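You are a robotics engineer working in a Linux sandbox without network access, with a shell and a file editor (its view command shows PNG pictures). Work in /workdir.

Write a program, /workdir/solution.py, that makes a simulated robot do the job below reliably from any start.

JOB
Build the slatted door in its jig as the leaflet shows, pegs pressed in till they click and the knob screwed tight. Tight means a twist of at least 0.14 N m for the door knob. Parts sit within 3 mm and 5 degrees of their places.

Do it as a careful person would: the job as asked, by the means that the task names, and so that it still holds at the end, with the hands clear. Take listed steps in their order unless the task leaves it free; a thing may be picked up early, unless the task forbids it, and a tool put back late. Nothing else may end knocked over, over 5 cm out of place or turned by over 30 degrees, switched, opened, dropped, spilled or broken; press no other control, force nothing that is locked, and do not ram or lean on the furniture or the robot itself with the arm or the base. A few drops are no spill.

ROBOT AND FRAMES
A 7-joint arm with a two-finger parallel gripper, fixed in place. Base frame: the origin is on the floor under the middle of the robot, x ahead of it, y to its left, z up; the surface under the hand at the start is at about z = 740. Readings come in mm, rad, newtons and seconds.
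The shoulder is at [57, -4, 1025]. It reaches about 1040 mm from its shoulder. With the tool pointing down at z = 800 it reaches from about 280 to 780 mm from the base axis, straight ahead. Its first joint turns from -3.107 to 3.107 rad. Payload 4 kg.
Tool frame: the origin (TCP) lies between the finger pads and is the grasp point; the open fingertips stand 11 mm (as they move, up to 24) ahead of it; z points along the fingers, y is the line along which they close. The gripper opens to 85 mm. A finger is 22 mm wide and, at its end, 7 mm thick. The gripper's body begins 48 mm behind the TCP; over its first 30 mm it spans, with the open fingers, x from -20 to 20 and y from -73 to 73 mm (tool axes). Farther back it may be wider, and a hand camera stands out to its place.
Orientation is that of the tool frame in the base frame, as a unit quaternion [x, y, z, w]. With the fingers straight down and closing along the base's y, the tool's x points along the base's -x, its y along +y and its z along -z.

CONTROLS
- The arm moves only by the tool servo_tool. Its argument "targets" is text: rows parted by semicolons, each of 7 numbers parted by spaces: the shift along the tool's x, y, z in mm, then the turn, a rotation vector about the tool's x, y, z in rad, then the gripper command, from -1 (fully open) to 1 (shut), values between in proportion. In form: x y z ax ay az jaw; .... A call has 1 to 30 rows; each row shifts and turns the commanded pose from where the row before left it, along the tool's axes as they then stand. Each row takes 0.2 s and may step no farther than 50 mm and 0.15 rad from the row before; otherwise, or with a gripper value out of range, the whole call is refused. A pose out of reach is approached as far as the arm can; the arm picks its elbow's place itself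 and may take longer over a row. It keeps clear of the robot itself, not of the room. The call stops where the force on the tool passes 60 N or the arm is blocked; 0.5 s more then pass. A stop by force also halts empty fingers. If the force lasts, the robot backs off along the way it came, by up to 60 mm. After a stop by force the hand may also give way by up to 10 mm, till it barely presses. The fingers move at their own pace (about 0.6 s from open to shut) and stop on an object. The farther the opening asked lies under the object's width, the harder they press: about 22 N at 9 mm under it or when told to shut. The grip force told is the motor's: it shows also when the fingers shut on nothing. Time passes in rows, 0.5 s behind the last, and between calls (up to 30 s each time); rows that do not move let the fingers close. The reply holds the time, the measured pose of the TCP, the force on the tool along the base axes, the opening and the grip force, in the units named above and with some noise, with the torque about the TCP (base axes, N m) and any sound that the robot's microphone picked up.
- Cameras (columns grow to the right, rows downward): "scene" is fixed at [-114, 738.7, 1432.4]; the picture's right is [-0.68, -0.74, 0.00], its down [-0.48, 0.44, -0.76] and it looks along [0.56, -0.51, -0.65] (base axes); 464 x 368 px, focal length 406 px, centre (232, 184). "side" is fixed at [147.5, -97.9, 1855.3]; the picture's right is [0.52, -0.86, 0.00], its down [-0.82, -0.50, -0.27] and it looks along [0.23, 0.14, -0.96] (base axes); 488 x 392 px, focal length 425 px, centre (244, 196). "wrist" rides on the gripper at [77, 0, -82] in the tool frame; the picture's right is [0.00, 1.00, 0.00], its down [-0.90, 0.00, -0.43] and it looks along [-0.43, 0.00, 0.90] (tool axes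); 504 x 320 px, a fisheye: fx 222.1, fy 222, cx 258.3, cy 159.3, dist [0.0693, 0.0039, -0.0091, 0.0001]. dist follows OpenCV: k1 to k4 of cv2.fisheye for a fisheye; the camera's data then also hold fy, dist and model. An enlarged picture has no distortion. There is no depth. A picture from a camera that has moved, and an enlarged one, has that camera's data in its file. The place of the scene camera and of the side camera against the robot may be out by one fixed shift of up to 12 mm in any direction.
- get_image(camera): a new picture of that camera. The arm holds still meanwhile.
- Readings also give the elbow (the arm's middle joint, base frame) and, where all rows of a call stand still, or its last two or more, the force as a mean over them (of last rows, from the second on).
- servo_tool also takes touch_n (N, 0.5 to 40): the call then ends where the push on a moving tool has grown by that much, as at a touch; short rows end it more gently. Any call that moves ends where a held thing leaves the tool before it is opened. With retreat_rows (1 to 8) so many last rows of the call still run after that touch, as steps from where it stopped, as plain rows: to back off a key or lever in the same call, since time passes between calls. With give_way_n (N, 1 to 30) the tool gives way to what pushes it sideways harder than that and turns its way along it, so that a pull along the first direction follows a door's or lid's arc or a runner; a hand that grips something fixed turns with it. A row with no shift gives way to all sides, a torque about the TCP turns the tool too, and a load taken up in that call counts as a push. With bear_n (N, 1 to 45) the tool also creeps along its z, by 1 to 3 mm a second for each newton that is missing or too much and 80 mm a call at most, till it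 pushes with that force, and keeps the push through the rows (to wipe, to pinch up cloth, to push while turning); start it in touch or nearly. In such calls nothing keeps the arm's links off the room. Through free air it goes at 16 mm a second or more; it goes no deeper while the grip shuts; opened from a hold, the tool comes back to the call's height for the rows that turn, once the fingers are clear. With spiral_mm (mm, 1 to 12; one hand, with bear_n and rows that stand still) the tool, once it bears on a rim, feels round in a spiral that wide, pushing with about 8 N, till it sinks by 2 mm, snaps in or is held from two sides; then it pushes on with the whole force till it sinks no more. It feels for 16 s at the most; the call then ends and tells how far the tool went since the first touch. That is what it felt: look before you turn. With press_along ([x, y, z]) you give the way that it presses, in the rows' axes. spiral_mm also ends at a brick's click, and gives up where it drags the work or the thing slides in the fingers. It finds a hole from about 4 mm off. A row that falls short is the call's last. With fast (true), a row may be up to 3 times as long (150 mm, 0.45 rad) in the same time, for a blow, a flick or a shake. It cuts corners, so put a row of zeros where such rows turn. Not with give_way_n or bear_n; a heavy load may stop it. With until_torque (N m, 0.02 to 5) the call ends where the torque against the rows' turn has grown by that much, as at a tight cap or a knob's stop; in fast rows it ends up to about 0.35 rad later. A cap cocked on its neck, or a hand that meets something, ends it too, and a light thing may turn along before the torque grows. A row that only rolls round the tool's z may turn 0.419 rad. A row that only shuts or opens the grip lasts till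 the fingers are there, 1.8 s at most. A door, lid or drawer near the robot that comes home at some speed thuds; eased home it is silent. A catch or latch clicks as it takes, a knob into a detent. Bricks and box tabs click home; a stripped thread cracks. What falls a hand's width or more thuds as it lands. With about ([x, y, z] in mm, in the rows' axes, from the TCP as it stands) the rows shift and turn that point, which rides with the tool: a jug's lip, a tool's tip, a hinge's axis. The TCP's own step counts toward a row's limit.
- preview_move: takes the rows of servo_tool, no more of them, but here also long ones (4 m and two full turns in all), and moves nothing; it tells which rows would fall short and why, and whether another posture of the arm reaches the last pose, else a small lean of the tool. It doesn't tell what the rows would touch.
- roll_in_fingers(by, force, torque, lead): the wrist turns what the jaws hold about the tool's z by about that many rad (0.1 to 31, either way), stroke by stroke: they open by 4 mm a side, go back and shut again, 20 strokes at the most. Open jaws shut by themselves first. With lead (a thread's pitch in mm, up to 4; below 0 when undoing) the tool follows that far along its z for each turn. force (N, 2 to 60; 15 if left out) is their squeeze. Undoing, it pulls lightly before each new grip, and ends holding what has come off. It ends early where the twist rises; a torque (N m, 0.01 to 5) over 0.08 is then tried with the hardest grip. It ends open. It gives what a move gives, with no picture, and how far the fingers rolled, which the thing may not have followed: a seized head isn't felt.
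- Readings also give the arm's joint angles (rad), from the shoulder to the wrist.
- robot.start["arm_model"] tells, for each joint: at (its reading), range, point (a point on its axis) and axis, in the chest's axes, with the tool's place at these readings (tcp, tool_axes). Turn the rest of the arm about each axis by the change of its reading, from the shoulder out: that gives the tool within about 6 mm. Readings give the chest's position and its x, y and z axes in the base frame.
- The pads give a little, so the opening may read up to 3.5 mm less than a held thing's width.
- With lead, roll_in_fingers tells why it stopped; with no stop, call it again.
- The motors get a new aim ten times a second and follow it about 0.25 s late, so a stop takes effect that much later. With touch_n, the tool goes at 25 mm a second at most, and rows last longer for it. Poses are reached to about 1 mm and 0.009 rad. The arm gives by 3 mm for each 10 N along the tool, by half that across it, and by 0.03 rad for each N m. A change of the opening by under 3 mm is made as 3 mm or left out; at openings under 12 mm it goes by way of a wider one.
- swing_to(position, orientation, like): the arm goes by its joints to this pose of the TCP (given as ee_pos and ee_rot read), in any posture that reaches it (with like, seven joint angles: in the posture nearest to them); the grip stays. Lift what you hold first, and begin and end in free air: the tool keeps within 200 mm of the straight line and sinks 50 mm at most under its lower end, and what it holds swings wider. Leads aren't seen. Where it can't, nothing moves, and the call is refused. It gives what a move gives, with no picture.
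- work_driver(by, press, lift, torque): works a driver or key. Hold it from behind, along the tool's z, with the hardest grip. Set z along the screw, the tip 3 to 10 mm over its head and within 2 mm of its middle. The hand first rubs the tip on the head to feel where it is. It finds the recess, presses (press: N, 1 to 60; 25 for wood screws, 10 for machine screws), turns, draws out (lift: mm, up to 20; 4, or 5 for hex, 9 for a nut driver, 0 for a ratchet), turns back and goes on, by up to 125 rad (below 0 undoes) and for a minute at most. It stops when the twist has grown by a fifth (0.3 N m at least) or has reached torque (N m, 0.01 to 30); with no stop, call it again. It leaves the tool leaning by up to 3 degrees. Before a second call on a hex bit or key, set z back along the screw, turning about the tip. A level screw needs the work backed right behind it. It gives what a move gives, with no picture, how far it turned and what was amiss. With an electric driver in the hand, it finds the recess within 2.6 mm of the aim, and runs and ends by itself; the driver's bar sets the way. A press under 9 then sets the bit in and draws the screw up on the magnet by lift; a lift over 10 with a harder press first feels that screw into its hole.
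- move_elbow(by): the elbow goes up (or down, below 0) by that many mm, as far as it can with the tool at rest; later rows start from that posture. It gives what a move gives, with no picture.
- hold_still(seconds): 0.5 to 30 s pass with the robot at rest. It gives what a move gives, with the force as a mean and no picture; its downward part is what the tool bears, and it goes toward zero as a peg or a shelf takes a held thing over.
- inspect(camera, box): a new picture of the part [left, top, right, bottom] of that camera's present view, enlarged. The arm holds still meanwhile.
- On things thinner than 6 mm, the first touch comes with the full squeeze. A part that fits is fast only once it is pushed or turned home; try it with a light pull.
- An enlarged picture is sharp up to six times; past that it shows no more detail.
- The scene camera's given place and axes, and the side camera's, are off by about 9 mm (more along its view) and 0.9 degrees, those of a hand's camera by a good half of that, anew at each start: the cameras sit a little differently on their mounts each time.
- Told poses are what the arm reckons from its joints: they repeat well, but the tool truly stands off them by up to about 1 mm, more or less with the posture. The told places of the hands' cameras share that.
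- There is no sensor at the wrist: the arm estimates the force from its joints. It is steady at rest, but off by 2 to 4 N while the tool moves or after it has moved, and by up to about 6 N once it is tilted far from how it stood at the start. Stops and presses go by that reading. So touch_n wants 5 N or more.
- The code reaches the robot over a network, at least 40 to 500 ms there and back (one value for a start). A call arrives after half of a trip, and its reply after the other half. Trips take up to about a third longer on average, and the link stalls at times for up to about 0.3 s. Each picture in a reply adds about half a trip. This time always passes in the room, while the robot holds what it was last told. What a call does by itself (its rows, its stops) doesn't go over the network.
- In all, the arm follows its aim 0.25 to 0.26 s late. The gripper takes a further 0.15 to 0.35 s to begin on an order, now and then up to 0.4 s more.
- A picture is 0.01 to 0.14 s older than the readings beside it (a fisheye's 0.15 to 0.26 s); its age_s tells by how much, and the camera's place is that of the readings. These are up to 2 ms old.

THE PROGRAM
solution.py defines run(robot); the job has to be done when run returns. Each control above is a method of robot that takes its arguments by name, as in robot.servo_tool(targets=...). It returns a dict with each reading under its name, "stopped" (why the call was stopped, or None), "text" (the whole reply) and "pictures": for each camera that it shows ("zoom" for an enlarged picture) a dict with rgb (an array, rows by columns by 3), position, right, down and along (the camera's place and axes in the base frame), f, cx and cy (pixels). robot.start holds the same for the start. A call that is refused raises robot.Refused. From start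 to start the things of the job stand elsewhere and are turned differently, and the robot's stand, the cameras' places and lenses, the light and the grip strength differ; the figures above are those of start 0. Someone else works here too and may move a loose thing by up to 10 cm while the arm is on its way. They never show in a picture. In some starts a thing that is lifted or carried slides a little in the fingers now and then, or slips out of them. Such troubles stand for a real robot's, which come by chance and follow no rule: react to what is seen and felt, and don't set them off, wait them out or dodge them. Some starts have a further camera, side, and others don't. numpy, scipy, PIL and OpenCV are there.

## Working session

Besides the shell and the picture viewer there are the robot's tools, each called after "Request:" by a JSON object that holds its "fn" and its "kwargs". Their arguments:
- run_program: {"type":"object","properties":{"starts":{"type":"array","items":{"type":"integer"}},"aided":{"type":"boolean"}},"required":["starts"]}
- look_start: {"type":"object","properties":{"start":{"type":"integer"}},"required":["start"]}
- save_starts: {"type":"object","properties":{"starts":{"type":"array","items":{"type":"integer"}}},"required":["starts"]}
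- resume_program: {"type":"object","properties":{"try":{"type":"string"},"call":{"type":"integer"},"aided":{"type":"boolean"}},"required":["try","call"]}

Start 0 reads:
t: 0.0
ee_pos: [459.2, 25.4, 1045.6]
ee_rot: [0.0, 1.0, 0.0, 0.0]
ft_force: [0.0, 0.0, 0.0]
moment: [0.0, 0.0, 0.0]
grip_width: 85.2
gripper_force: 0.0
joint angles: [-0.696, 0.422, -1.107, 1.573, 0.382, 1.384, 2.695]
elbow: [183.1, -114.1, 1411.1]
chest position: [-0.0, -0.0, 1024.8]
chest axes: [[1.0, 0.0004, 0.0], [-0.0004, 1.0, 0.0], [0.0, 0.0, 1.0]]
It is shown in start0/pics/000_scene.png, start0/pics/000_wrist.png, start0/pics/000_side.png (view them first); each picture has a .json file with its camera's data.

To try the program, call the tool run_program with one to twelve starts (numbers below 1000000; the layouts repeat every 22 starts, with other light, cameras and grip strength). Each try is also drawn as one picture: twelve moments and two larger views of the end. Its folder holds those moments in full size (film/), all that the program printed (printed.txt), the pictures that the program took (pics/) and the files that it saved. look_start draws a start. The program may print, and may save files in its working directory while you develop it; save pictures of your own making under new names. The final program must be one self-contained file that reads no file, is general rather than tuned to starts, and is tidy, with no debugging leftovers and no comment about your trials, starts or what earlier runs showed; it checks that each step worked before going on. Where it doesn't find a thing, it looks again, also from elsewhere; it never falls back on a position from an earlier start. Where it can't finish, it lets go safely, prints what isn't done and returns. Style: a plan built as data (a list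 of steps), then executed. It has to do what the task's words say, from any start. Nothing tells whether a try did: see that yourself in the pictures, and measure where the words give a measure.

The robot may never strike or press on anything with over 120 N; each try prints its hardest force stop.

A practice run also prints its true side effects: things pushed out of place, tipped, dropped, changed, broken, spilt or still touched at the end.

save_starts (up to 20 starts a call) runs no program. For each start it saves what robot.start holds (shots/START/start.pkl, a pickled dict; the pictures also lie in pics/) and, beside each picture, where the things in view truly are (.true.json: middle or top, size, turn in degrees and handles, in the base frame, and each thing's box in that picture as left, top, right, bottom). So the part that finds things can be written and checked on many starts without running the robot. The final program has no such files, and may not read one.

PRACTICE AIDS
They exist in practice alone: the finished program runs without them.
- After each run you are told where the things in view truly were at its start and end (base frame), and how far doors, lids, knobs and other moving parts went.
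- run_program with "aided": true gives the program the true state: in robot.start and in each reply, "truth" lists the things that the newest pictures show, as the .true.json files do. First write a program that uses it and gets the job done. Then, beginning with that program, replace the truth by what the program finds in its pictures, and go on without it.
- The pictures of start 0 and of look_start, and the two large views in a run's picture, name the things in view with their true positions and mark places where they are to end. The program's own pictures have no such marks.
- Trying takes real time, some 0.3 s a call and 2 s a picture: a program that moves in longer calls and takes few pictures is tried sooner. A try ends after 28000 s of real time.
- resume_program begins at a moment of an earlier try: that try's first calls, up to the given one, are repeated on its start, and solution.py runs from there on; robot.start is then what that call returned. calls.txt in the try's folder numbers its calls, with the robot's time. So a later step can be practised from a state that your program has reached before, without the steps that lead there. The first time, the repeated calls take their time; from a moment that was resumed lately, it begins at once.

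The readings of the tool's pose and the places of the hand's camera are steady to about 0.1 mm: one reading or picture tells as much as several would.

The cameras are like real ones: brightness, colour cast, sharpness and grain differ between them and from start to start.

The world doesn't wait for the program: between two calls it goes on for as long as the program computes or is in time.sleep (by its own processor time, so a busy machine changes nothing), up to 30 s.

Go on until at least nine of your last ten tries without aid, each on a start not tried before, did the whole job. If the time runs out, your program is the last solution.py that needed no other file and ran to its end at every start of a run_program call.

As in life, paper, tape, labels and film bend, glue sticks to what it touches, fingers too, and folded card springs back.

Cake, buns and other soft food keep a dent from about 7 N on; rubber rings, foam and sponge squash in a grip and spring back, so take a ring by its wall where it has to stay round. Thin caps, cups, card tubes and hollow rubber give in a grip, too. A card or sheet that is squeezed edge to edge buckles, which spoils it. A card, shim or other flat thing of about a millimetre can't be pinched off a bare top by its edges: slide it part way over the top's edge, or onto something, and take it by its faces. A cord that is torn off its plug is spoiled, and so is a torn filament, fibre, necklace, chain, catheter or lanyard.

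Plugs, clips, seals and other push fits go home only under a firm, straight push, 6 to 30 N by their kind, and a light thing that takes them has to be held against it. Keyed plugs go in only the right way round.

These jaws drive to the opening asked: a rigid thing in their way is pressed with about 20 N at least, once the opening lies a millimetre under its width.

```bash
cd /workdir; ls -laR . | head -60; cat start0/pics/*.json; nproc; free -g; python3 -V; pip list 2>/dev/null
```

```text
.:
total 16
drwxr-xr-x  4 agent agent 4096 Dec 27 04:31 .
drwxr-xr-x 22 root  root  4096 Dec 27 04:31 ..
drwxr-xr-x  2 agent agent 4096 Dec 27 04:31 pics
drwxr-xr-x  3 agent agent 4096 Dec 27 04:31 start0

./pics:
total 8
drwxr-xr-x 2 agent agent 4096 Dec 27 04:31 .
drwxr-xr-x 4 agent agent 4096 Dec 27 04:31 ..

./start0:
total 12
drwxr-xr-x 3 agent agent 4096 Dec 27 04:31 .
drwxr-xr-x 4 agent agent 4096 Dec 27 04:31 ..
drwxr-xr-x 2 agent agent 4096 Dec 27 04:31 pics

./start0/pics:
total 904
drwxr-xr-x 2 agent agent   4096 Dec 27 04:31 .
drwxr-xr-x 3 agent agent   4096 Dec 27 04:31 ..
-rw-r--r-- 1 agent agent    196 Jan  1  1970 000_scene.json
-rw-r--r-- 1 agent agent 318769 Jan  1  1970 000_scene.png
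-rw-r--r-- 1 agent agent    196 Jan  1  1970 000_side.json
-rw-r--r-- 1 agent agent 344208 Jan  1  1970 000_side.png
-rw-r--r-- 1 agent agent    266 Jan  1  1970 000_wrist.json
-rw-r--r-- 1 agent agent 234101 Jan  1  1970 000_wrist.png
{"position": [-114.0, 738.7, 1432.4], "right": [-0.676, -0.7369, 0.0], "down": [-0.4786, 0.4391, -0.7603], "along": [0.5603, -0.514, -0.6495], "f": 405.8, "cx": 232.0, "cy": 184.0, "age_s": 0.055}{"position": [147.5, -97.9, 1855.3], "right": [0.5184, -0.8552, 0.0], "down": [-0.8237, -0.4993, -0.2686], "along": [0.2297, 0.1392, -0.9632], "f": 425.4, "cx": 244.0, "cy": 196.0, "age_s": 0.055}{"position": [380.9, 24.9, 1127.5], "right": [-0.0015, 1.0, 0.0001], "down": [0.903, 0.0013, 0.4297], "along": [0.4297, 0.0007, -0.903], "f": 222.1, "cx": 258.3, "cy": 159.3, "fy": 222.0, "dist": [0.0693, 0.0039, -0.0091, 0.0001], "model": "fisheye", "age_s": 0.205}2
               total        used        free      shared  buff/cache   available
Mem:               3           0           3           0           0           3
Swap:              0           0           0
Python 3.13.15
```

View /workdir/start0/pics/000_scene.png

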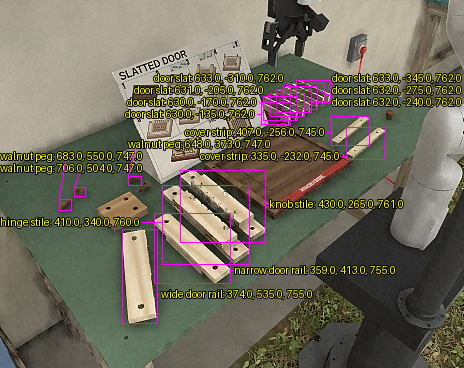

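View /workdir/start0/pics/000_wrist.png

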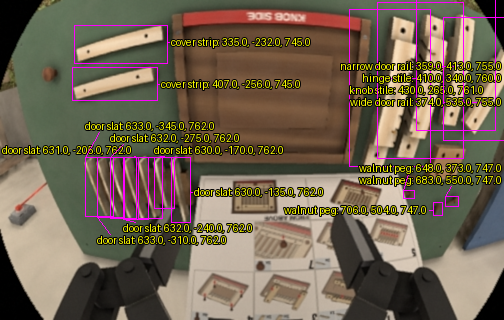

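View /workdir/start0/pics/000_side.png

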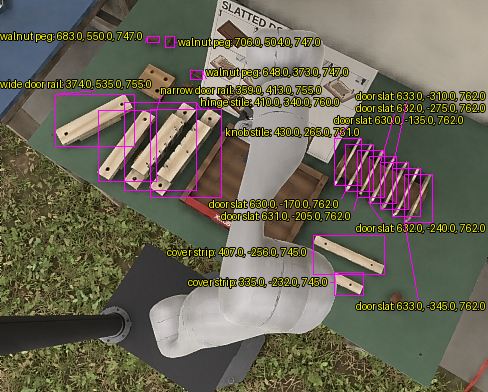

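Request:
{"fn": "save_starts", "kwargs": {"starts": [0,1,2,3,4,5,6,7,8,9,10,11,12,13,14,15,16,17,18,19]}}

```text
shots/0: start.pkl, pics/000_scene.true.json, pics/000_wrist.true.json, pics/000_side.true.json
shots/1: start.pkl, pics/000_scene.true.json, pics/000_wrist.true.json, pics/000_side.true.json
shots/2: start.pkl, pics/000_scene.true.json, pics/000_wrist.true.json, pics/000_side.true.json
shots/3: start.pkl, pics/000_scene.true.json, pics/000_wrist.true.json, pics/000_side.true.json
shots/4: start.pkl, pics/000_scene.true.json, pics/000_wrist.true.json, pics/000_side.true.json
shots/5: start.pkl, pics/000_scene.true.json, pics/000_wrist.true.json, pics/000_side.true.json
shots/6: start.pkl, pics/000_scene.true.json, pics/000_wrist.true.json, pics/000_side.true.json
shots/7: start.pkl, pics/000_scene.true.json, pics/000_wrist.true.json, pics/000_side.true.json
shots/8: start.pkl, pics/000_scene.true.json, pics/000_wrist.true.json, pics/000_side.true.json
shots/9: start.pkl, pics/000_scene.true.json, pics/000_wrist.true.json, pics/000_side.true.json
shots/10: start.pkl, pics/000_scene.true.json, pics/000_wrist.true.json, pics/000_side.true.json
shots/11: start.pkl, pics/000_scene.true.json, pics/000_wrist.true.json, pics/000_side.true.json
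shots/12: start.pkl, pics/000_scene.true.json, pics/000_wrist.true.json, pics/000_side.true.json
shots/13: start.pkl, pics/000_scene.true.json, pics/000_wrist.true.json, pics/000_side.true.json
shots/14: start.pkl, pics/000_scene.true.json, pics/000_wrist.true.json, pics/000_side.true.json
shots/15: start.pkl, pics/000_scene.true.json, pics/000_wrist.true.json, pics/000_side.true.json
shots/16: start.pkl, pics/000_scene.true.json, pics/000_wrist.true.json, pics/000_side.true.json
shots/17: start.pkl, pics/000_scene.true.json, pics/000_wrist.true.json, pics/000_side.true.json
shots/18: start.pkl, pics/000_scene.true.json, pics/000_wrist.true.json, pics/000_side.true.json
shots/19: start.pkl, pics/000_scene.true.json, pics/000_wrist.true.json, pics/000_side.true.json
```

Request:
{"fn": "look_start", "kwargs": {"start": 1}}

```text
t: 0.0
ee_pos: [325.3, -323.9, 1060.0]
ee_rot: [0.0, 1.0, 0.001, -0.001]
ft_force: [0.0, 0.0, 0.0]
moment: [0.0, 0.0, 0.0]
grip_width: 85.1
gripper_force: 0.0
joint angles: [-0.885, 0.267, 0.003, 1.499, -0.002, 1.377, -2.253]
elbow: [125.8, -89.1, 1431.1]
chest position: [0.0, 0.1, 1024.7]
chest axes: [[1.0, 0.0, 0.0], [0.0, 1.0, 0.0], [0.0, 0.0, 1.0]]
pictures: runs/002_start1/pics/000_scene.png, runs/002_start1/pics/000_wrist.png, runs/002_start1/pics/000_side.png
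```

```bash
cd /workdir; ls -R shots/0 runs; cat shots/0/pics/000_scene.true.json; echo; python3 -c "
import pickle
d=pickle.load(open('shots/0/start.pkl','rb'))
for k,v in d.items():
    if k=='pictures':
        for c,p in v.items(): print(c,{a:(b if a!='rgb' else b.shape) for a,b in p.items()})
    else: print(k,repr(v))
import numpy,scipy,cv2,PIL
print(numpy.__version__,scipy.__version__,cv2.__version__,PIL.__version__)
"; python3 -c "import matplotlib" ; python3 -c "import torch"; which gcc g++ cc
```

```text
runs:
002_start1

runs/002_start1:
pics

runs/002_start1/pics:
000_scene.json
000_scene.png
000_side.json
000_side.png
000_wrist.json
000_wrist.png

shots/0:
pics
start.pkl

shots/0/pics:
000_scene.json
000_scene.png
000_scene.true.json
000_side.json
000_side.png
000_side.true.json
000_wrist.json
000_wrist.png
000_wrist.true.json
{"time_s": 0.0, "things": [{"name": "knob stile", "centre": [430.0, 265.0, 761.0], "size": [282.0, 44.0, 41.0], "yaw": -3.0, "tilt": 0, "foot_top_z": [740.0, 781.0], "box": [180, 170, 265, 242]}, {"name": "hinge stile", "centre": [410.0, 340.0, 760.0], "size": [282.0, 50.0, 39.0], "yaw": -2.0, "tilt": 0, "foot_top_z": [740.0, 779.0], "box": [162, 185, 249, 264]}, {"name": "narrow door rail", "centre": [359.0, 413.0, 755.0], "size": [40.0, 218.0, 30.0], "yaw": -91.0, "tilt": 0, "foot_top_z": [740.0, 770.0], "box": [154, 213, 230, 283]}, {"name": "wide door rail", "centre": [374.0, 535.0, 755.0], "size": [50.0, 218.0, 30.0], "yaw": -118.0, "tilt": 0, "foot_top_z": [740.0, 770.0], "box": [122, 229, 157, 323]}, {"name": "door slat", "centre": [630.0, -135.0, 762.0], "size": [28.0, 145.0, 6.0], "yaw": -92.0, "tilt": 90, "foot_top_z": [748.0, 776.0], "box": [261, 102, 290, 124]}, {"name": "door slat", "centre": [630.0, -170.0, 762.0], "size":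 [28.0, 145.0, 6.0], "yaw": -92.0, "tilt": 90, "foot_top_z": [748.0, 776.0], "box": [263, 96, 297, 120]}, {"name": "door slat", "centre": [631.0, -205.0, 762.0], "size": [28.0, 145.0, 6.0], "yaw": -89.0, "tilt": 90, "foot_top_z": [748.0, 776.0], "box": [270, 93, 304, 116]}, {"name": "door slat", "centre": [632.0, -240.0, 762.0], "size": [28.0, 145.0, 6.0], "yaw": -89.0, "tilt": 90, "foot_top_z": [748.0, 776.0], "box": [276, 89, 311, 112]}, {"name": "door slat", "centre": [632.0, -275.0, 762.0], "size": [28.0, 145.0, 6.0], "yaw": -89.0, "tilt": 90, "foot_top_z": [748.0, 776.0], "box": [283, 86, 317, 109]}, {"name": "door slat", "centre": [633.0, -310.0, 762.0], "size": [28.0, 145.0, 6.0], "yaw": -89.0, "tilt": 90, "foot_top_z": [748.0, 776.0], "box": [290, 83, 324, 105]}, {"name": "door slat", "centre": [633.0, -345.0, 762.0], "size": [28.0, 145.0, 6.0], "yaw": -90.0, "tilt": 90, "foot_top_z": [748.0, 776.0], "box": [296, 80, 330, 101]}, {"name": "cover strip", "centre": [335.0, -232.0, 745.0], "size": [190.0, 24.0, 10.0], "yaw": -86.0, "tilt": 0, "foot_top_z": [740.0, 750.0], "box": [346, 127, 385, 159]}, {"name": "cover strip", "centre": [407.0, -256.0, 745.0], "size": [190.0, 24.0, 10.0], "yaw": -84.0, "tilt": 0, "foot_top_z": [740.0, 750.0], "box": [331, 116, 369, 145]}, {"name": "walnut peg", "centre": [706.0, 504.0, 747.0], "size": [18.0, 18.0, 36.0], "yaw": 60.0, "tilt": 80, "foot_top_z": [734.0, 761.0], "box": [74, 187, 85, 196]}, {"name": "walnut peg", "centre": [683.0, 550.0, 747.0], "size": [18.0, 18.0, 36.0], "yaw": -8.0, "tilt": 80, "foot_top_z": [734.0, 761.0], "box": [59, 199, 71, 210]}, {"name": "walnut peg", "centre": [648.0, 373.0, 747.0], "size": [18.0, 18.0, 36.0], "yaw": -135.0, "tilt": 80, "foot_top_z": [734.0, 761.0], "box": [128, 176, 141, 185]}]}
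stopped None
text 't: 0.0\nee_pos: [459.2, 25.4, 1045.6]\nee_rot: [0.0, 1.0, 0.0, 0.0]\nft_force: [0.0, 0.0, 0.0]\nmoment: [0.0, 0.0, 0.0]\ngrip_width: 85.2\ngripper_force: 0.0\njoint angles: [-0.696, 0.422, -1.107, 1.573, 0.382, 1.384, 2.695]\nelbow: [183.1, -114.1, 1411.1]\nchest position: [-0.0, -0.0, 1024.8]\nchest axes: [[1.0, 0.0004, 0.0], [-0.0004, 1.0, 0.0], [0.0, 0.0, 1.0]]'
t 0.0
ee_pos [459.2, 25.4, 1045.6]
ee_rot [0.0, 1.0, 0.0, 0.0]
ft_force [0.0, 0.0, 0.0]
moment [0.0, 0.0, 0.0]
grip_width 85.2
gripper_force 0.0
joint angles [-0.696, 0.422, -1.107, 1.573, 0.382, 1.384, 2.695]
elbow [183.1, -114.1, 1411.1]
chest position [-0.0, -0.0, 1024.8]
chest axes [[1.0, 0.0004, 0.0], [-0.0004, 1.0, 0.0], [0.0, 0.0, 1.0]]
scene {'position': array([-114. ,  738.7, 1432.4]), 'right': array([-0.676 , -0.7369,  0.    ]), 'down': array([-0.4786,  0.4391, -0.7603]), 'along': array([ 0.5603, -0.514 , -0.6495]), 'f': 405.8, 'cx': 232.0, 'cy': 184.0, 'age_s': 0.055, 'rgb': (368, 464, 3)}
wrist {'position': array([ 380.9,   24.9, 1127.5]), 'right': array([-1.5e-03,  1.0e+00,  1.0e-04]), 'down': array([0.903 , 0.0013, 0.4297]), 'along': array([ 4.297e-01,  7.000e-04, -9.030e-01]), 'f': 222.1, 'cx': 258.3, 'cy': 159.3, 'fy': 222.0, 'dist': array([ 0.0693,  0.0039, -0.0091,  0.0001]), 'model': 'fisheye', 'age_s': 0.205, 'rgb': (320, 504, 3)}
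side {'position': array([ 147.5,  -97.9, 1855.3]), 'right': array([ 0.5184, -0.8552,  0.    ]), 'down': array([-0.8237, -0.4993, -0.2686]), 'along': array([ 0.2297,  0.1392, -0.9632]), 'f': 425.4, 'cx': 244.0, 'cy': 196.0, 'age_s': 0.055, 'rgb': (392, 488, 3)}
arm_model {'at': [-0.69639, 0.42307, -1.10724, 1.57219, 0.3831, 1.3844, 2.69444], 'range': [[-3.05433, 3.05433], [-2.19911, 2.19911], [-3.05433, 3.05433], [0.03491, 2.53073], [-3.05433, 3.05433], [-2.04204, 2.04204], [-3.05433, 3.05433]], 'point': [[60.0, 0.0, -128.4], [56.5, -4.1, 0.0], [118.7, -64.4, 191.8], [182.8, -114.3, 386.0], [365.4, -20.2, 349.8], [459.1, 25.0, 330.2], [459.2, 25.2, 162.8]], 'axis': [[0.0, 0.0, 1.0], [0.6414, 0.7672, 0.0], [-0.315, 0.2634, -0.9118], [-0.3388, 0.8662, 0.3672], [-0.8861, -0.425, 0.1849], [-0.4325, 0.9017, -0.0001], [-0.0005, -0.0002, 1.0]], 'slides': [False, False, False, False, False, False, False], 'tcp': [459.2, 25.2, 20.7], 'tool_axes': [[-1.0, -0.0001, -0.0005], [-0.0001, 1.0, 0.0002], [0.0005, 0.0002, -1.0]]}
2.3.5 1.16.1 4.12.0 12.3.0Traceback (most recent call last):
  File "<string>", line 1, in <module>
    import matplotlib
ModuleNotFoundError: No module named 'matplotlib'
Traceback (most recent call last):
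  File "<string>", line 1, in <module>
    import torch
ModuleNotFoundError: No module named 'torch'
which: no gcc in (/usr/local/sbin:/usr/local/bin:/usr/sbin:/usr/bin:/sbin:/bin)
which: no g++ in (/usr/local/sbin:/usr/local/bin:/usr/sbin:/usr/bin:/sbin:/bin)
which: no cc in (/usr/local/sbin:/usr/local/bin:/usr/sbin:/usr/bin:/sbin:/bin)
```

View /workdir/runs/002_start1/pics/000_scene.png

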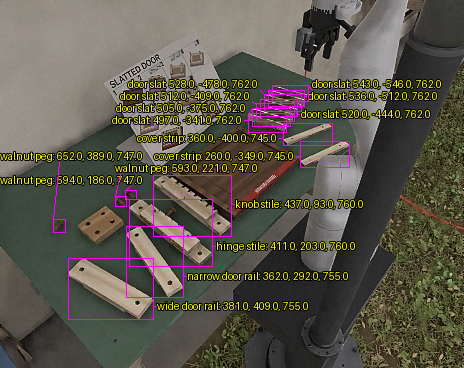

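```bash
cd /workdir; mkdir -p dev v; cat > dev/mont.py <<'E'
import pickle,numpy as np,cv2,sys
def mont(ims,n):
    h=max(i.shape[0] for i in ims);w=max(i.shape[1] for i in ims)
    r=(len(ims)+n-1)//n
    o=np.zeros((h*r,w*n,3),np.uint8)
    for k,i in enumerate(ims): o[k//n*h:k//n*h+i.shape[0],k%n*w:k%n*w+i.shape[1]]=i
    return o
if __name__=='__main__':
  for cam in ['scene','wrist','side']:
    ims=[]
    for s in range(20):
        d=pickle.load(open(f'shots/{s}/start.pkl','rb'))
        im=d['pictures'][cam]['rgb'][:,:,::-1].copy()
        cv2.putText(im,str(s),(5,20),0,.7,(0,255,255),2)
        ims.append(im)
        if cam=='scene': print(s,d['ee_pos'],d['ee_rot'],d['chest position'],d['chest axes'][0],d['pictures']['scene']['position'],d['pictures']['side']['position'],im.shape,d['pictures']['wrist']['rgb'].shape,d['pictures']['wrist']['f'])
    cv2.imwrite(f'v/{cam}_a.png',mont(ims[:12],4));cv2.imwrite(f'v/{cam}_b.png',mont(ims[12:],4))
E
python3 dev/mont.py
```

```text
0 [459.2, 25.4, 1045.6] [0.0, 1.0, 0.0, 0.0] [-0.0, -0.0, 1024.8] [1.0, 0.0004, 0.0] [-114.   738.7 1432.4] [ 147.5  -97.9 1855.3] (368, 464, 3) (320, 504, 3) 222.1
1 [325.3, -323.9, 1060.0] [0.0, 1.0, 0.001, -0.001] [0.0, 0.1, 1024.7] [1.0, 0.0, 0.0] [-149.1  540.5 1565.7] [  73.3 -445.6 2204.3] (368, 464, 3) (320, 504, 3) 222.1
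2 [451.4, 95.2, 1090.1] [0.0, 1.0, 0.0, -0.002] [-0.0, 0.0, 1024.7] [1.0, 0.0004, 0.0] [  93.9  658.5 1445.4] [ 265.8 -217.7 1904.4] (368, 464, 3) (320, 504, 3) 222.1
3 [542.2, -24.2, 998.8] [-0.001, 1.0, 0.0, 0.0] [-0.0, 0.1, 1024.8] [1.0, 0.0004, 0.0] [-237.7 -595.3 1434.7] [  21.9  122.1 2219.9] (368, 464, 3) (320, 504, 3) 222.1
4 [538.1, -37.7, 1002.8] [0.0, 1.0, 0.0, 0.0] [0.0, 0.2, 1024.8] [1.0, 0.0004, 0.0] [ -48.8  578.9 1482.5] [ 210.    42.7 1900.1] (368, 464, 3) (320, 504, 3) 222.1
5 [473.1, -170.0, 1023.1] [-0.001, 1.0, 0.0, 0.001] [0.2, 0.2, 1024.7] [1.0, 0.0004, 0.0] [-113.8  852.9 1884. ] [  73.7  114.9 2261.6] (368, 464, 3) (320, 504, 3) 222.1
6 [449.5, 97.7, 1064.0] [0.0, 1.0, 0.001, 0.0] [0.2, 0.1, 1024.9] [1.0, 0.0004, 0.0] [-179.5  623.  1516.3] [ 702.9   34.6 1907.8] (368, 464, 3) (320, 504, 3) 222.1
7 [410.3, -287.9, 987.9] [0.0, 1.0, 0.0, 0.0] [-0.0, -0.1, 1024.7] [1.0, 0.0004, 0.0] [ 124.5  661.5 1675.2] [ 309.    50.3 1945.8] (368, 464, 3) (320, 504, 3) 222.1
8 [353.8, 289.3, 992.4] [0.0, 1.0, 0.0, 0.0] [-0.1, 0.0, 1024.7] [1.0, 0.0, 0.0] [ -62.7 -560.7 1554.1] [ 200.1  490.5 2190.6] (368, 464, 3) (320, 504, 3) 222.1
9 [500.1, 31.2, 995.6] [0.0, 1.0, 0.0, 0.0] [0.1, 0.0, 1024.8] [1.0, 0.0004, 0.0] [ 178.2 -747.2 1431.2] [ 225.3  -25.6 1933.6] (368, 464, 3) (320, 504, 3) 222.1
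10 [345.0, -303.9, 1067.9] [0.0, 1.0, 0.0, 0.0] [-0.1, -0.2, 1025.0] [1.0, 0.0, 0.0] [-204.5  681.2 1892.9] [ 189.1  147.4 1870.2] (368, 464, 3) (320, 504, 3) 222.1
11 [451.9, 84.6, 1090.7] [0.0, 1.0, 0.0, 0.0] [-0.0, -0.0, 1024.9] [1.0, 0.0004, 0.0] [ 302.  -815.6 1480.2] [  83.7  139.5 2210.4] (368, 464, 3) (320, 504, 3) 222.1
12 [438.5, 131.5, 990.4] [0.0, 1.0, 0.001, 0.001] [0.0, -0.0, 1025.0] [1.0, 0.0004, 0.0] [ 282.1 -678.6 1466.9] [ 617.7  -19.9 1899.3] (368, 464, 3) (320, 504, 3) 222.1
13 [459.7, -19.6, 1077.6] [0.0, 1.0, 0.0, 0.001] [-0.1, 0.0, 1024.7] [1.0, 0.0004, 0.0] [ 275.8 -777.6 1634.4] [ 772.2 -123.3 1905.7] (368, 464, 3) (320, 504, 3) 222.1
14 [478.8, 92.2, 1079.8] [-0.001, 1.0, 0.0, 0.0] [-0.1, -0.2, 1024.9] [1.0, 0.0004, 0.0] [-159.6  962.  1737.3] [ 724.4 -287.2 1900.6] (368, 464, 3) (320, 504, 3) 222.1
15 [419.3, -189.1, 1073.2] [-0.001, 1.0, 0.0, 0.0] [0.1, -0.0, 1024.7] [1.0, 0.0004, 0.0] [ 226.  -766.8 1597.7] [ 619.5  -60.2 1928.6] (368, 464, 3) (320, 504, 3) 222.1
16 [479.3, 255.4, 995.0] [0.0, 1.0, 0.0, 0.0] [0.2, -0.0, 1024.7] [1.0, 0.0, 0.0] [-377.3  514.6 1590.3] [ 579.7  306.4 1879.8] (368, 464, 3) (320, 504, 3) 222.1
17 [539.8, -63.9, 997.2] [-0.001, 1.0, 0.0, 0.001] [0.2, 0.0, 1024.7] [1.0, 0.0004, 0.0] [ 152.7 -752.  1663.3] [ 223.5   38.3 1935.1] (368, 464, 3) (320, 504, 3) 222.1
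18 [302.6, -346.3, 1080.5] [0.0, 1.0, 0.0, 0.0] [0.0, 0.1, 1025.0] [1.0, 0.0004, 0.0] [ 185.7  776.3 1490. ] [ 426.5   13.8 1977.9] (368, 464, 3) (320, 504, 3) 222.1
19 [435.1, -148.5, 1054.3] [0.0, 1.0, 0.0, 0.0] [0.1, 0.0, 1024.8] [1.0, -0.0002, 0.0] [-393.5 -464.7 1621.9] [ 274.7  250.5 2202.1] (368, 464, 3) (320, 504, 3) 222.1
```

View /workdir/v/scene_a.png

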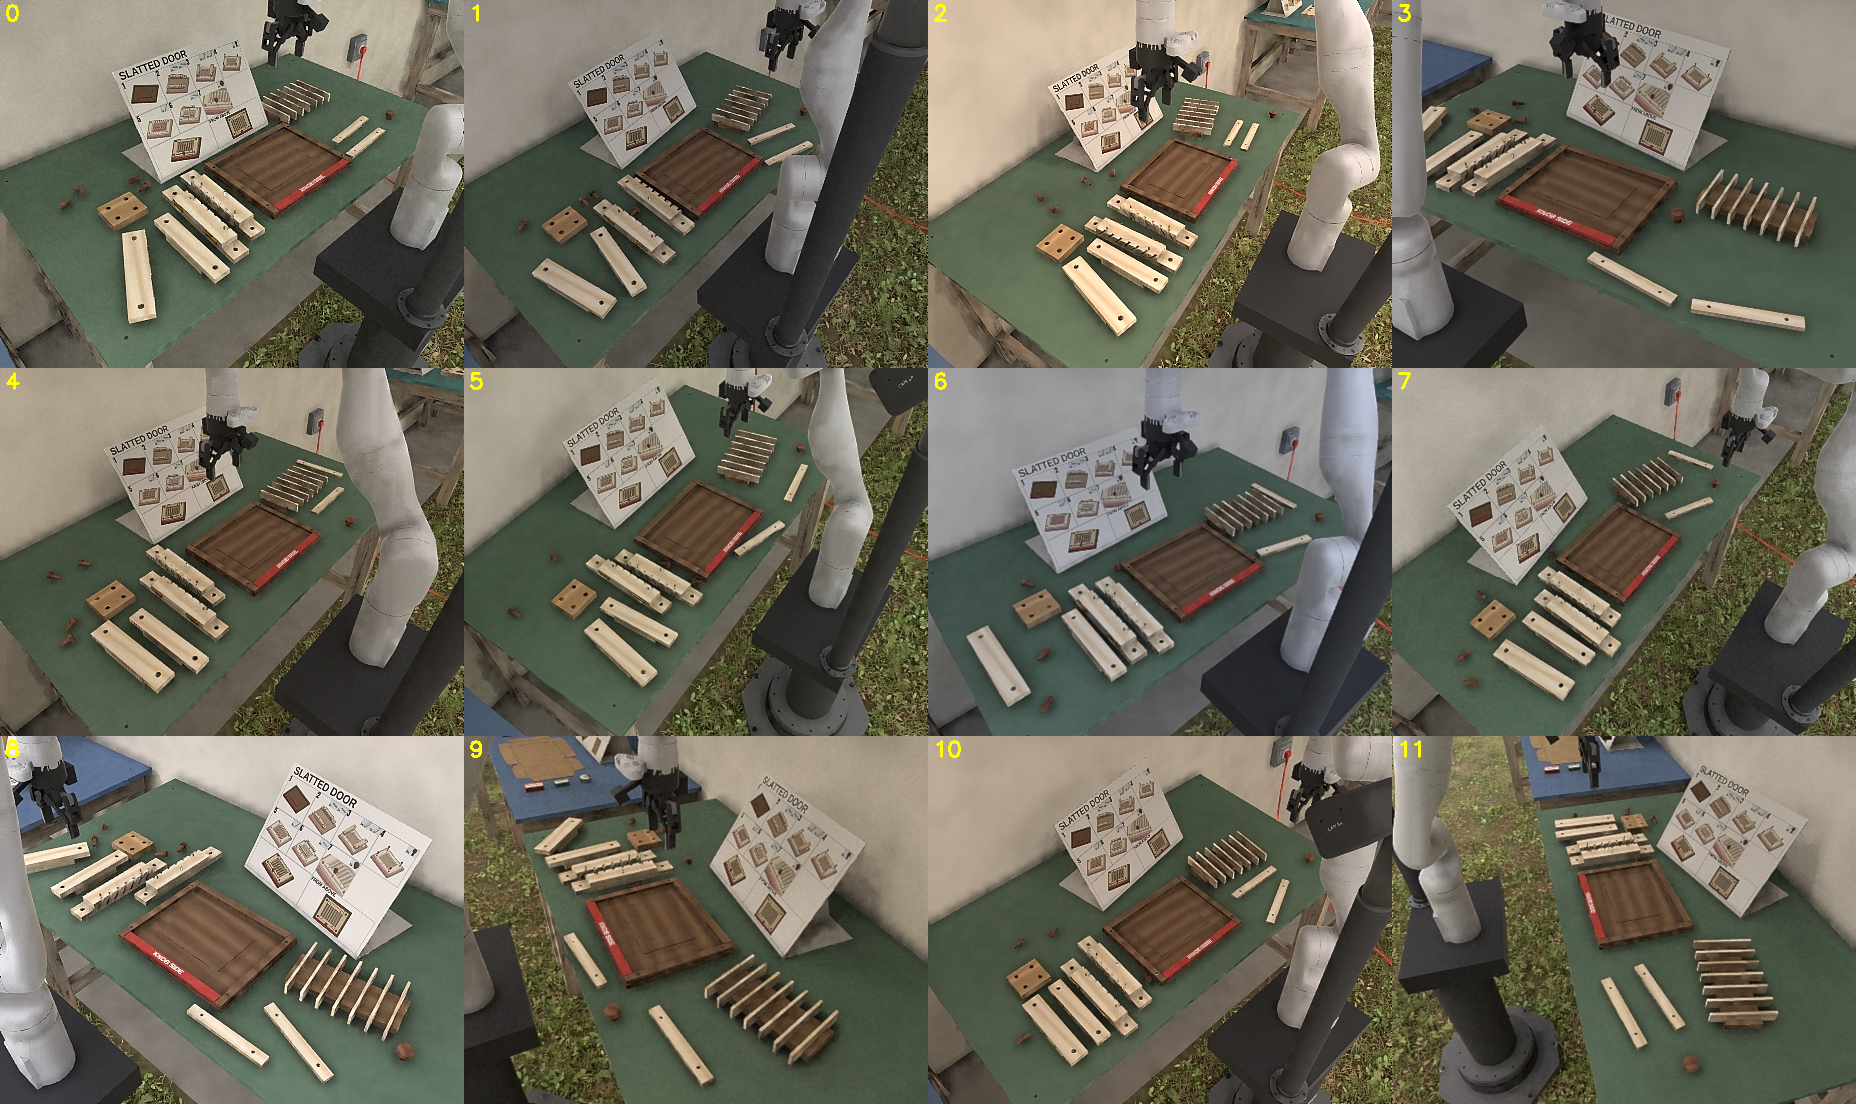

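```bash
cd /workdir; cat > solution.py <<'E'
import numpy as np, cv2, pickle
from scipy.spatial.transform import Rotation as Ro
def run(robot):
    s=robot.start
    print(s.keys())
    print(s.get('truth'))
    def goto(p,R,jaw=-1):
        nonlocal s
        P=np.array(s['ee_pos']);Q=Ro.from_quat(s['ee_rot'])
        rv=(Q.inv()*R).as_rotvec(); d=np.array(p)-P
        n=int(max(np.linalg.norm(d)/45,np.linalg.norm(rv)/.14))+1
        rows=[]
        for i in range(n):
            q=Q*Ro.from_rotvec(rv*i/n)
            rows.append(' '.join('%.4f'%v for v in [*q.inv().apply(d/n),*(rv/n),jaw]))
        s=robot.servo_tool(targets=';'.join(rows))
        print(s['text'],s['pictures'].keys())
    D=Ro.from_quat([0,1,0,0])
    goto([560,20,1000],Ro.from_rotvec([0,-0.5,0])*D)
    r=robot.get_image(camera='wrist'); print(r['text'],r.keys())
    r=robot.inspect(camera='wrist',box=[130,0,390,200]); print(r['text'],{k:v for k,v in r['pictures']['zoom'].items() if k!='rgb'},r['pictures']['zoom']['rgb'].shape)
    for b in [[100,20,200,100],[180,20,280,100],[260,20,360,100],[340,20,440,100],[100,80,200,160],[180,80,280,160],[260,80,360,160],[340,80,440,160],[120,140,260,220],[260,140,400,220]]:
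        r=robot.inspect(camera='wrist',box=b); print(r['t'],{k:v for k,v in r['pictures']['zoom'].items() if k!='rgb'},r['pictures']['zoom']['rgb'].shape)
E
```

```text
(no output)
```

Request:
{"fn": "run_program", "kwargs": {"starts": [0], "aided": true}}

```text
start 0: the program crashed; ended at 2 s after 4 calls; force stops 0; side effects: none; picture: runs/003_start0/film.png
truly, at the start (base frame, mm): knob stile middle [430.0, 265.0, 761.0], turned -3.0 degrees; hinge stile middle [410.0, 340.0, 760.0], turned -2.0 degrees; narrow door rail middle [359.0, 413.0, 755.0], turned -91.0 degrees; wide door rail middle [374.0, 535.0, 755.0], turned -118.0 degrees; door slat middle [630.0, -135.0, 762.0], turned -92.0 degrees; door slat middle [630.0, -170.0, 762.0], turned -92.0 degrees; door slat middle [631.0, -205.0, 762.0], turned -89.0 degrees; door slat middle [632.0, -240.0, 762.0], turned -89.0 degrees; door slat middle [632.0, -275.0, 762.0], turned -89.0 degrees; door slat middle [633.0, -310.0, 762.0], turned -89.0 degrees; door slat middle [633.0, -345.0, 762.0], turned -90.0 degrees; cover strip middle [335.0, -232.0, 745.0], turned -86.0 degrees; cover strip middle [407.0, -256.0, 745.0], turned -84.0 degrees; walnut peg middle [706.0, 504.0, 747.0], turned 60.0 degrees; walnut peg middle [683.0, 550.0, 747.0], turned -8.0 degrees; walnut peg middle [648.0, 373.0, 747.0], turned -135.0 degrees
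truly, at the end (base frame, mm): knob stile middle [430.0, 265.0, 761.0], turned -3.0 degrees; hinge stile middle [410.0, 340.0, 760.0], turned -2.0 degrees; narrow door rail middle [359.0, 413.0, 755.0], turned -91.0 degrees; wide door rail middle [374.0, 535.0, 755.0], turned -118.0 degrees; door slat middle [630.0, -135.0, 762.0], turned -92.0 degrees; door slat middle [630.0, -170.0, 762.0], turned -92.0 degrees; door slat middle [631.0, -205.0, 762.0], turned -89.0 degrees; door slat middle [632.0, -240.0, 762.0], turned -89.0 degrees; door slat middle [632.0, -275.0, 762.0], turned -89.0 degrees; door slat middle [633.0, -310.0, 762.0], turned -89.0 degrees; door slat middle [633.0, -345.0, 762.0], turned -90.0 degrees; cover strip middle [335.0, -232.0, 745.0], turned -86.0 degrees; cover strip middle [407.0, -256.0, 745.0], turned -84.0 degrees; walnut peg middle [706.0, 504.0, 747.0], turned 60.0 degrees; walnut peg middle [683.0, 550.0, 747.0], turned -8.0 degrees; walnut peg middle [648.0, 373.0, 747.0], turned -135.0 degrees
, 'yaw': -89.0, 'tilt': 90, 'foot_top_z': [748.0, 776.0]}, {'name': 'door slat', 'centre': [632.0, -275.0, 762.0], 'size': [28.0, 145.0, 6.0], 'yaw': -89.0, 'tilt': 90, 'foot_top_z': [748.0, 776.0]}, {'name': 'door slat', 'centre': [633.0, -310.0, 762.0], 'size': [28.0, 145.0, 6.0], 'yaw': -89.0, 'tilt': 90, 'foot_top_z': [748.0, 776.0]}, {'name': 'door slat', 'centre': [633.0, -345.0, 762.0], 'size': [28.0, 145.0, 6.0], 'yaw': -90.0, 'tilt': 90, 'foot_top_z': [748.0, 776.0]}, {'name': 'cover strip', 'centre': [335.0, -232.0, 745.0], 'size': [190.0, 24.0, 10.0], 'yaw': -86.0, 'tilt': 0, 'foot_top_z': [740.0, 750.0]}, {'name': 'cover strip', 'centre': [407.0, -256.0, 745.0], 'size': [190.0, 24.0, 10.0], 'yaw': -84.0, 'tilt': 0, 'foot_top_z':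 [740.0, 750.0]}, {'name': 'walnut peg', 'centre': [706.0, 504.0, 747.0], 'size': [18.0, 18.0, 36.0], 'yaw': 60.0, 'tilt': 80, 'foot_top_z': [734.0, 761.0]}, {'name': 'walnut peg', 'centre': [683.0, 550.0, 747.0], 'size': [18.0, 18.0, 36.0], 'yaw': -8.0, 'tilt': 80, 'foot_top_z': [734.0, 761.0]}, {'name': 'walnut peg', 'centre': [648.0, 373.0, 747.0], 'size': [18.0, 18.0, 36.0], 'yaw': -135.0, 'tilt': 80, 'foot_top_z': [734.0, 761.0]}]
t: 1.4
ee_pos: [560.1, 20.0, 999.8]
ee_rot: [0.002, 0.97, 0.0, 0.245]
ft_force: [-0.1, -0.4, 0.0]
moment: [0.11, 0.13, -0.02]
grip_width: 85.2
gripper_force: 0.0
joint angles: [-0.74, 0.38, -1.049, 1.892, 0.723, 0.663, 2.449]
elbow: [166.2, -108.1, 1416.9]
joints allow a turn about the tool's z of: [6.283, -1.047]
chest position: [-0.0, -0.0, 1024.8]
chest axes: [[1.0, 0.0, -0.0001], [0.0, 1.0, 0.0], [0.0001, 0.0, 1.0]] dict_keys([])
taken dict_keys(['stopped', 'text', 'taken', 'truth', 'pictures'])
1.48 times; it has an f, cx and cy of its own {'position': array([ 452.4,   20. , 1035.3]), 'right': array([1.9e-03, 1.0e+00, 2.0e-04]), 'down': array([ 0.5894, -0.0013,  0.8078]), 'along': array([ 0.8078, -0.0014, -0.5894]), 'f': 329.3, 'cx': 247.7, 'cy': 373.1, 'age_s': 0.221} (504, 504, 3)
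Traceback (most recent call last):
  File "solution.py", line 23, in run
    r=robot.inspect(camera='wrist',box=b); print(r['t'],{k:v for k,v in r['pictures']['zoom'].items() if k!='rgb'},r['pictures']['zoom']['rgb'].shape)
                                                 ~^^^^^
KeyError: 't'
```

```bash
cd /workdir; sed -i "s/print(r\['t'\],/print(/" solution.py; ls -R runs/003_start0; cat runs/003_start0/calls.txt
```

```text
runs/003_start0:
calls.txt
film
film.png
pics
printed.txt
solution.py

runs/003_start0/film:
00_0s.png
01_0s.png
02_0s.png
03_0s.png
04_0s.png
05_0s.png
06_2s.png
07_2s.png
08_2s.png
09_2s.png
10_2s.png
11_2s.png

runs/003_start0/pics:
000_scene.json
000_scene.png
000_side.json
000_side.png
000_wrist.json
000_wrist.png
002_wrist.json
002_wrist.png
003_zoom.json
003_zoom.png
004_zoom.json
004_zoom.png
1 1.4 s servo_tool
2 1.4 s get_image
3 1.6 s inspect
4 1.6 s inspect
```

View /workdir/runs/003_start0/film.png

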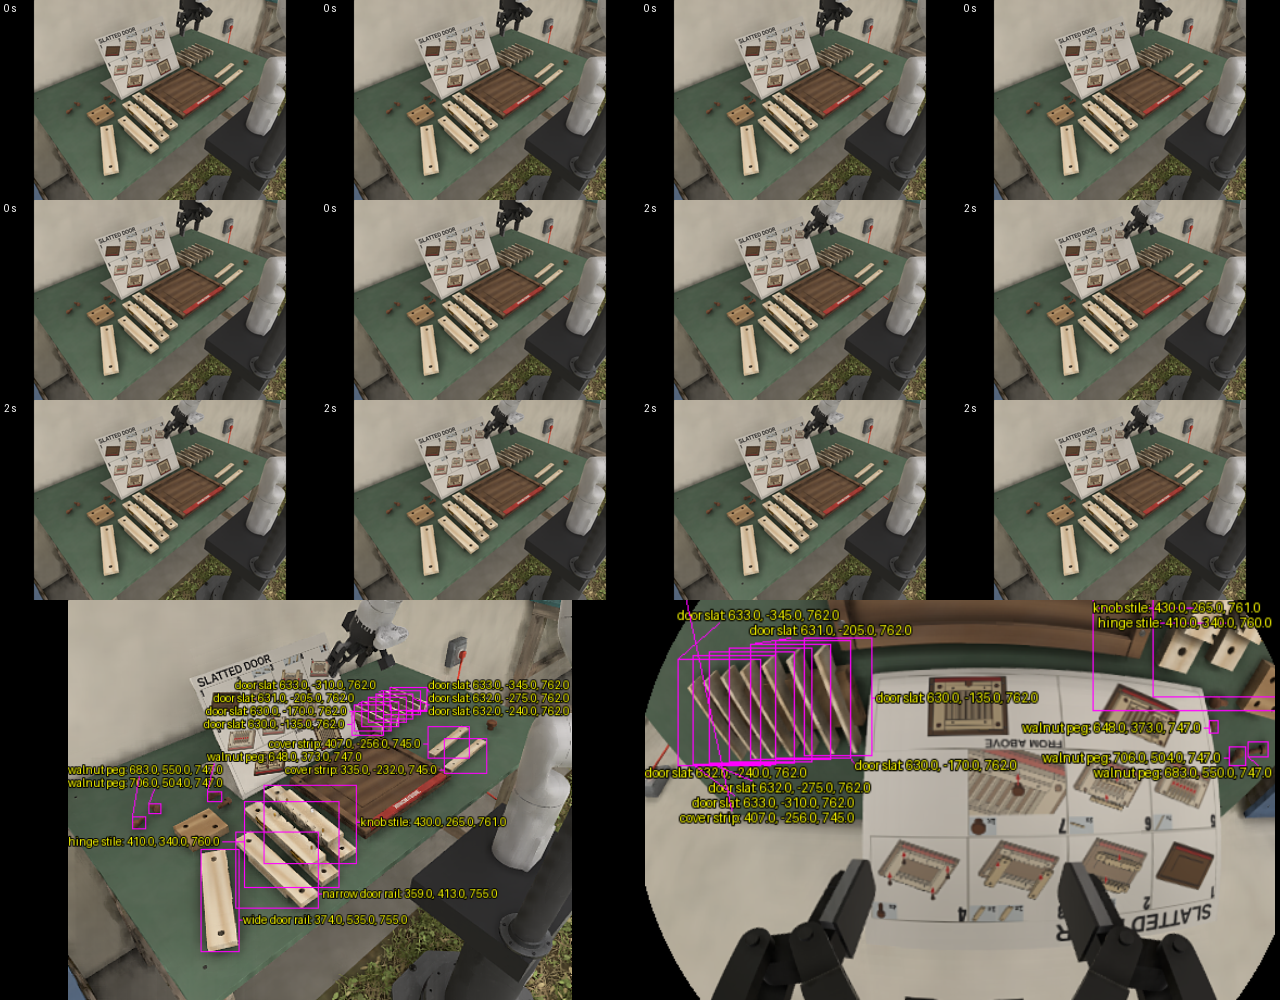

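```bash
cd /workdir; python3 - <<'E'
s=open('solution.py').read()
i=s.index("    goto([560")
s=s[:i]+'''    goto([560,20,1030],Ro.from_rotvec([0,-0.85,0])*D)
    r=robot.get_image(camera='wrist')
    for b in [[150,0,390,190]]+[[x,y,x+75,y+60] for y in (0,45,90,130) for x in (165,215,270,325)]:
        r=robot.inspect(camera='wrist',box=b); print(r['text'])
'''
open('solution.py','w').write(s)
E
```

```text
(no output)
```

Request:
{"fn": "run_program", "kwargs": {"starts": [0], "aided": true}}

```text
start 0: the program ran to its end; ended at 5 s after 19 calls; force stops 0; side effects: none; picture: runs/004_start0/film.png
truly, at the start (base frame, mm): knob stile middle [430.0, 265.0, 761.0], turned -3.0 degrees; hinge stile middle [410.0, 340.0, 760.0], turned -2.0 degrees; narrow door rail middle [359.0, 413.0, 755.0], turned -91.0 degrees; wide door rail middle [374.0, 535.0, 755.0], turned -118.0 degrees; door slat middle [630.0, -135.0, 762.0], turned -92.0 degrees; door slat middle [630.0, -170.0, 762.0], turned -92.0 degrees; door slat middle [631.0, -205.0, 762.0], turned -89.0 degrees; door slat middle [632.0, -240.0, 762.0], turned -89.0 degrees; door slat middle [632.0, -275.0, 762.0], turned -89.0 degrees; door slat middle [633.0, -310.0, 762.0], turned -89.0 degrees; door slat middle [633.0, -345.0, 762.0], turned -90.0 degrees; cover strip middle [335.0, -232.0, 745.0], turned -86.0 degrees; cover strip middle [407.0, -256.0, 745.0], turned -84.0 degrees; walnut peg middle [706.0, 504.0, 747.0], turned 60.0 degrees; walnut peg middle [683.0, 550.0, 747.0], turned -8.0 degrees; walnut peg middle [648.0, 373.0, 747.0], turned -135.0 degrees
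truly, at the end (base frame, mm): knob stile middle [430.0, 265.0, 761.0], turned -3.0 degrees; hinge stile middle [410.0, 340.0, 760.0], turned -2.0 degrees; narrow door rail middle [359.0, 413.0, 755.0], turned -91.0 degrees; wide door rail middle [374.0, 535.0, 755.0], turned -118.0 degrees; door slat middle [630.0, -135.0, 762.0], turned -92.0 degrees; door slat middle [630.0, -170.0, 762.0], turned -92.0 degrees; door slat middle [631.0, -205.0, 762.0], turned -89.0 degrees; door slat middle [632.0, -240.0, 762.0], turned -89.0 degrees; door slat middle [632.0, -275.0, 762.0], turned -89.0 degrees; door slat middle [633.0, -310.0, 762.0], turned -89.0 degrees; door slat middle [633.0, -345.0, 762.0], turned -90.0 degrees; cover strip middle [335.0, -232.0, 745.0], turned -86.0 degrees; cover strip middle [407.0, -256.0, 745.0], turned -84.0 degrees; walnut peg middle [706.0, 504.0, 747.0], turned 60.0 degrees; walnut peg middle [683.0, 550.0, 747.0], turned -8.0 degrees; walnut peg middle [648.0, 373.0, 747.0], turned -135.0 degrees
748.0, 776.0]}, {'name': 'door slat', 'centre': [632.0, -240.0, 762.0], 'size': [28.0, 145.0, 6.0], 'yaw': -89.0, 'tilt': 90, 'foot_top_z': [748.0, 776.0]}, {'name': 'door slat', 'centre': [632.0, -275.0, 762.0], 'size': [28.0, 145.0, 6.0], 'yaw': -89.0, 'tilt': 90, 'foot_top_z': [748.0, 776.0]}, {'name': 'door slat', 'centre': [633.0, -310.0, 762.0], 'size': [28.0, 145.0, 6.0], 'yaw': -89.0, 'tilt': 90, 'foot_top_z': [748.0, 776.0]}, {'name': 'door slat', 'centre': [633.0, -345.0, 762.0], 'size': [28.0, 145.0, 6.0], 'yaw': -90.0, 'tilt': 90, 'foot_top_z': [748.0, 776.0]}, {'name': 'cover strip', 'centre': [335.0, -232.0, 745.0], 'size': [190.0, 24.0, 10.0], 'yaw': -86.0, 'tilt': 0, 'foot_top_z': [740.0, 750.0]}, {'name': 'cover strip',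 'centre': [407.0, -256.0, 745.0], 'size': [190.0, 24.0, 10.0], 'yaw': -84.0, 'tilt': 0, 'foot_top_z': [740.0, 750.0]}, {'name': 'walnut peg', 'centre': [706.0, 504.0, 747.0], 'size': [18.0, 18.0, 36.0], 'yaw': 60.0, 'tilt': 80, 'foot_top_z': [734.0, 761.0]}, {'name': 'walnut peg', 'centre': [683.0, 550.0, 747.0], 'size': [18.0, 18.0, 36.0], 'yaw': -8.0, 'tilt': 80, 'foot_top_z': [734.0, 761.0]}, {'name': 'walnut peg', 'centre': [648.0, 373.0, 747.0], 'size': [18.0, 18.0, 36.0], 'yaw': -135.0, 'tilt': 80, 'foot_top_z': [734.0, 761.0]}]
t: 3.5
ee_pos: [559.4, 19.9, 1030.4]
ee_rot: [0.0, 0.911, 0.0, 0.412]
ft_force: [0.8, -1.4, 0.5]
moment: [0.26, 0.2, -0.02]
grip_width: 85.2
gripper_force: 0.0
joint angles: [-1.058, 0.609, -1.625, 2.194, 1.696, 0.803, 1.58]
elbow: [165.2, -211.1, 1373.9]
joints allow a turn about the tool's z of: [4.712, -1.396]
chest position: [-0.0, -0.0, 1024.8]
chest axes: [[1.0, 0.0, 0.0], [0.0, 1.0, 0.0], [0.0, 0.0, 1.0]] dict_keys([])
1.63 times; it has an f, cx and cy of its own
5.28 times; it has an f, cx and cy of its own
5.73 times; it has an f, cx and cy of its own
5.39 times; it has an f, cx and cy of its own
4.29 times; it has an f, cx and cy of its own
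5.78 times; it has an f, cx and cy of its own
6.19 times; it has an f, cx and cy of its own
5.88 times; it has an f, cx and cy of its own
4.86 times; it has an f, cx and cy of its own
6.13 times; it has an f, cx and cy of its own
6.49 times; it has an f, cx and cy of its own
6.21 times; it has an f, cx and cy of its own
5.28 times; it has an f, cx and cy of its own
6.29 times; it has an f, cx and cy of its own
6.63 times; it has an f, cx and cy of its own
6.36 times; it has an f, cx and cy of its own
5.50 times; it has an f, cx and cy of its own
```

```bash
cd /workdir; python3 - <<'E'
import cv2,glob,sys
sys.path.insert(0,'dev')
from mont import mont
f=sorted(glob.glob('runs/004_start0/pics/*zoom.png'))
ims=[cv2.imread(x)[::-1,::-1] for x in f]
print([i.shape for i in ims])
cv2.imwrite('v/l0.png',cv2.resize(ims[0],None,fx=2,fy=2,interpolation=cv2.INTER_CUBIC))
cv2.imwrite('v/l1.png',mont(ims[1:][::-1],4))
E
```

```text
[(504, 504, 3), (504, 504, 3), (504, 504, 3), (504, 504, 3), (504, 504, 3), (504, 504, 3), (504, 504, 3), (504, 504, 3), (504, 504, 3), (504, 504, 3), (504, 504, 3), (504, 504, 3), (504, 504, 3), (504, 504, 3), (504, 504, 3), (504, 504, 3), (504, 504, 3)]
```

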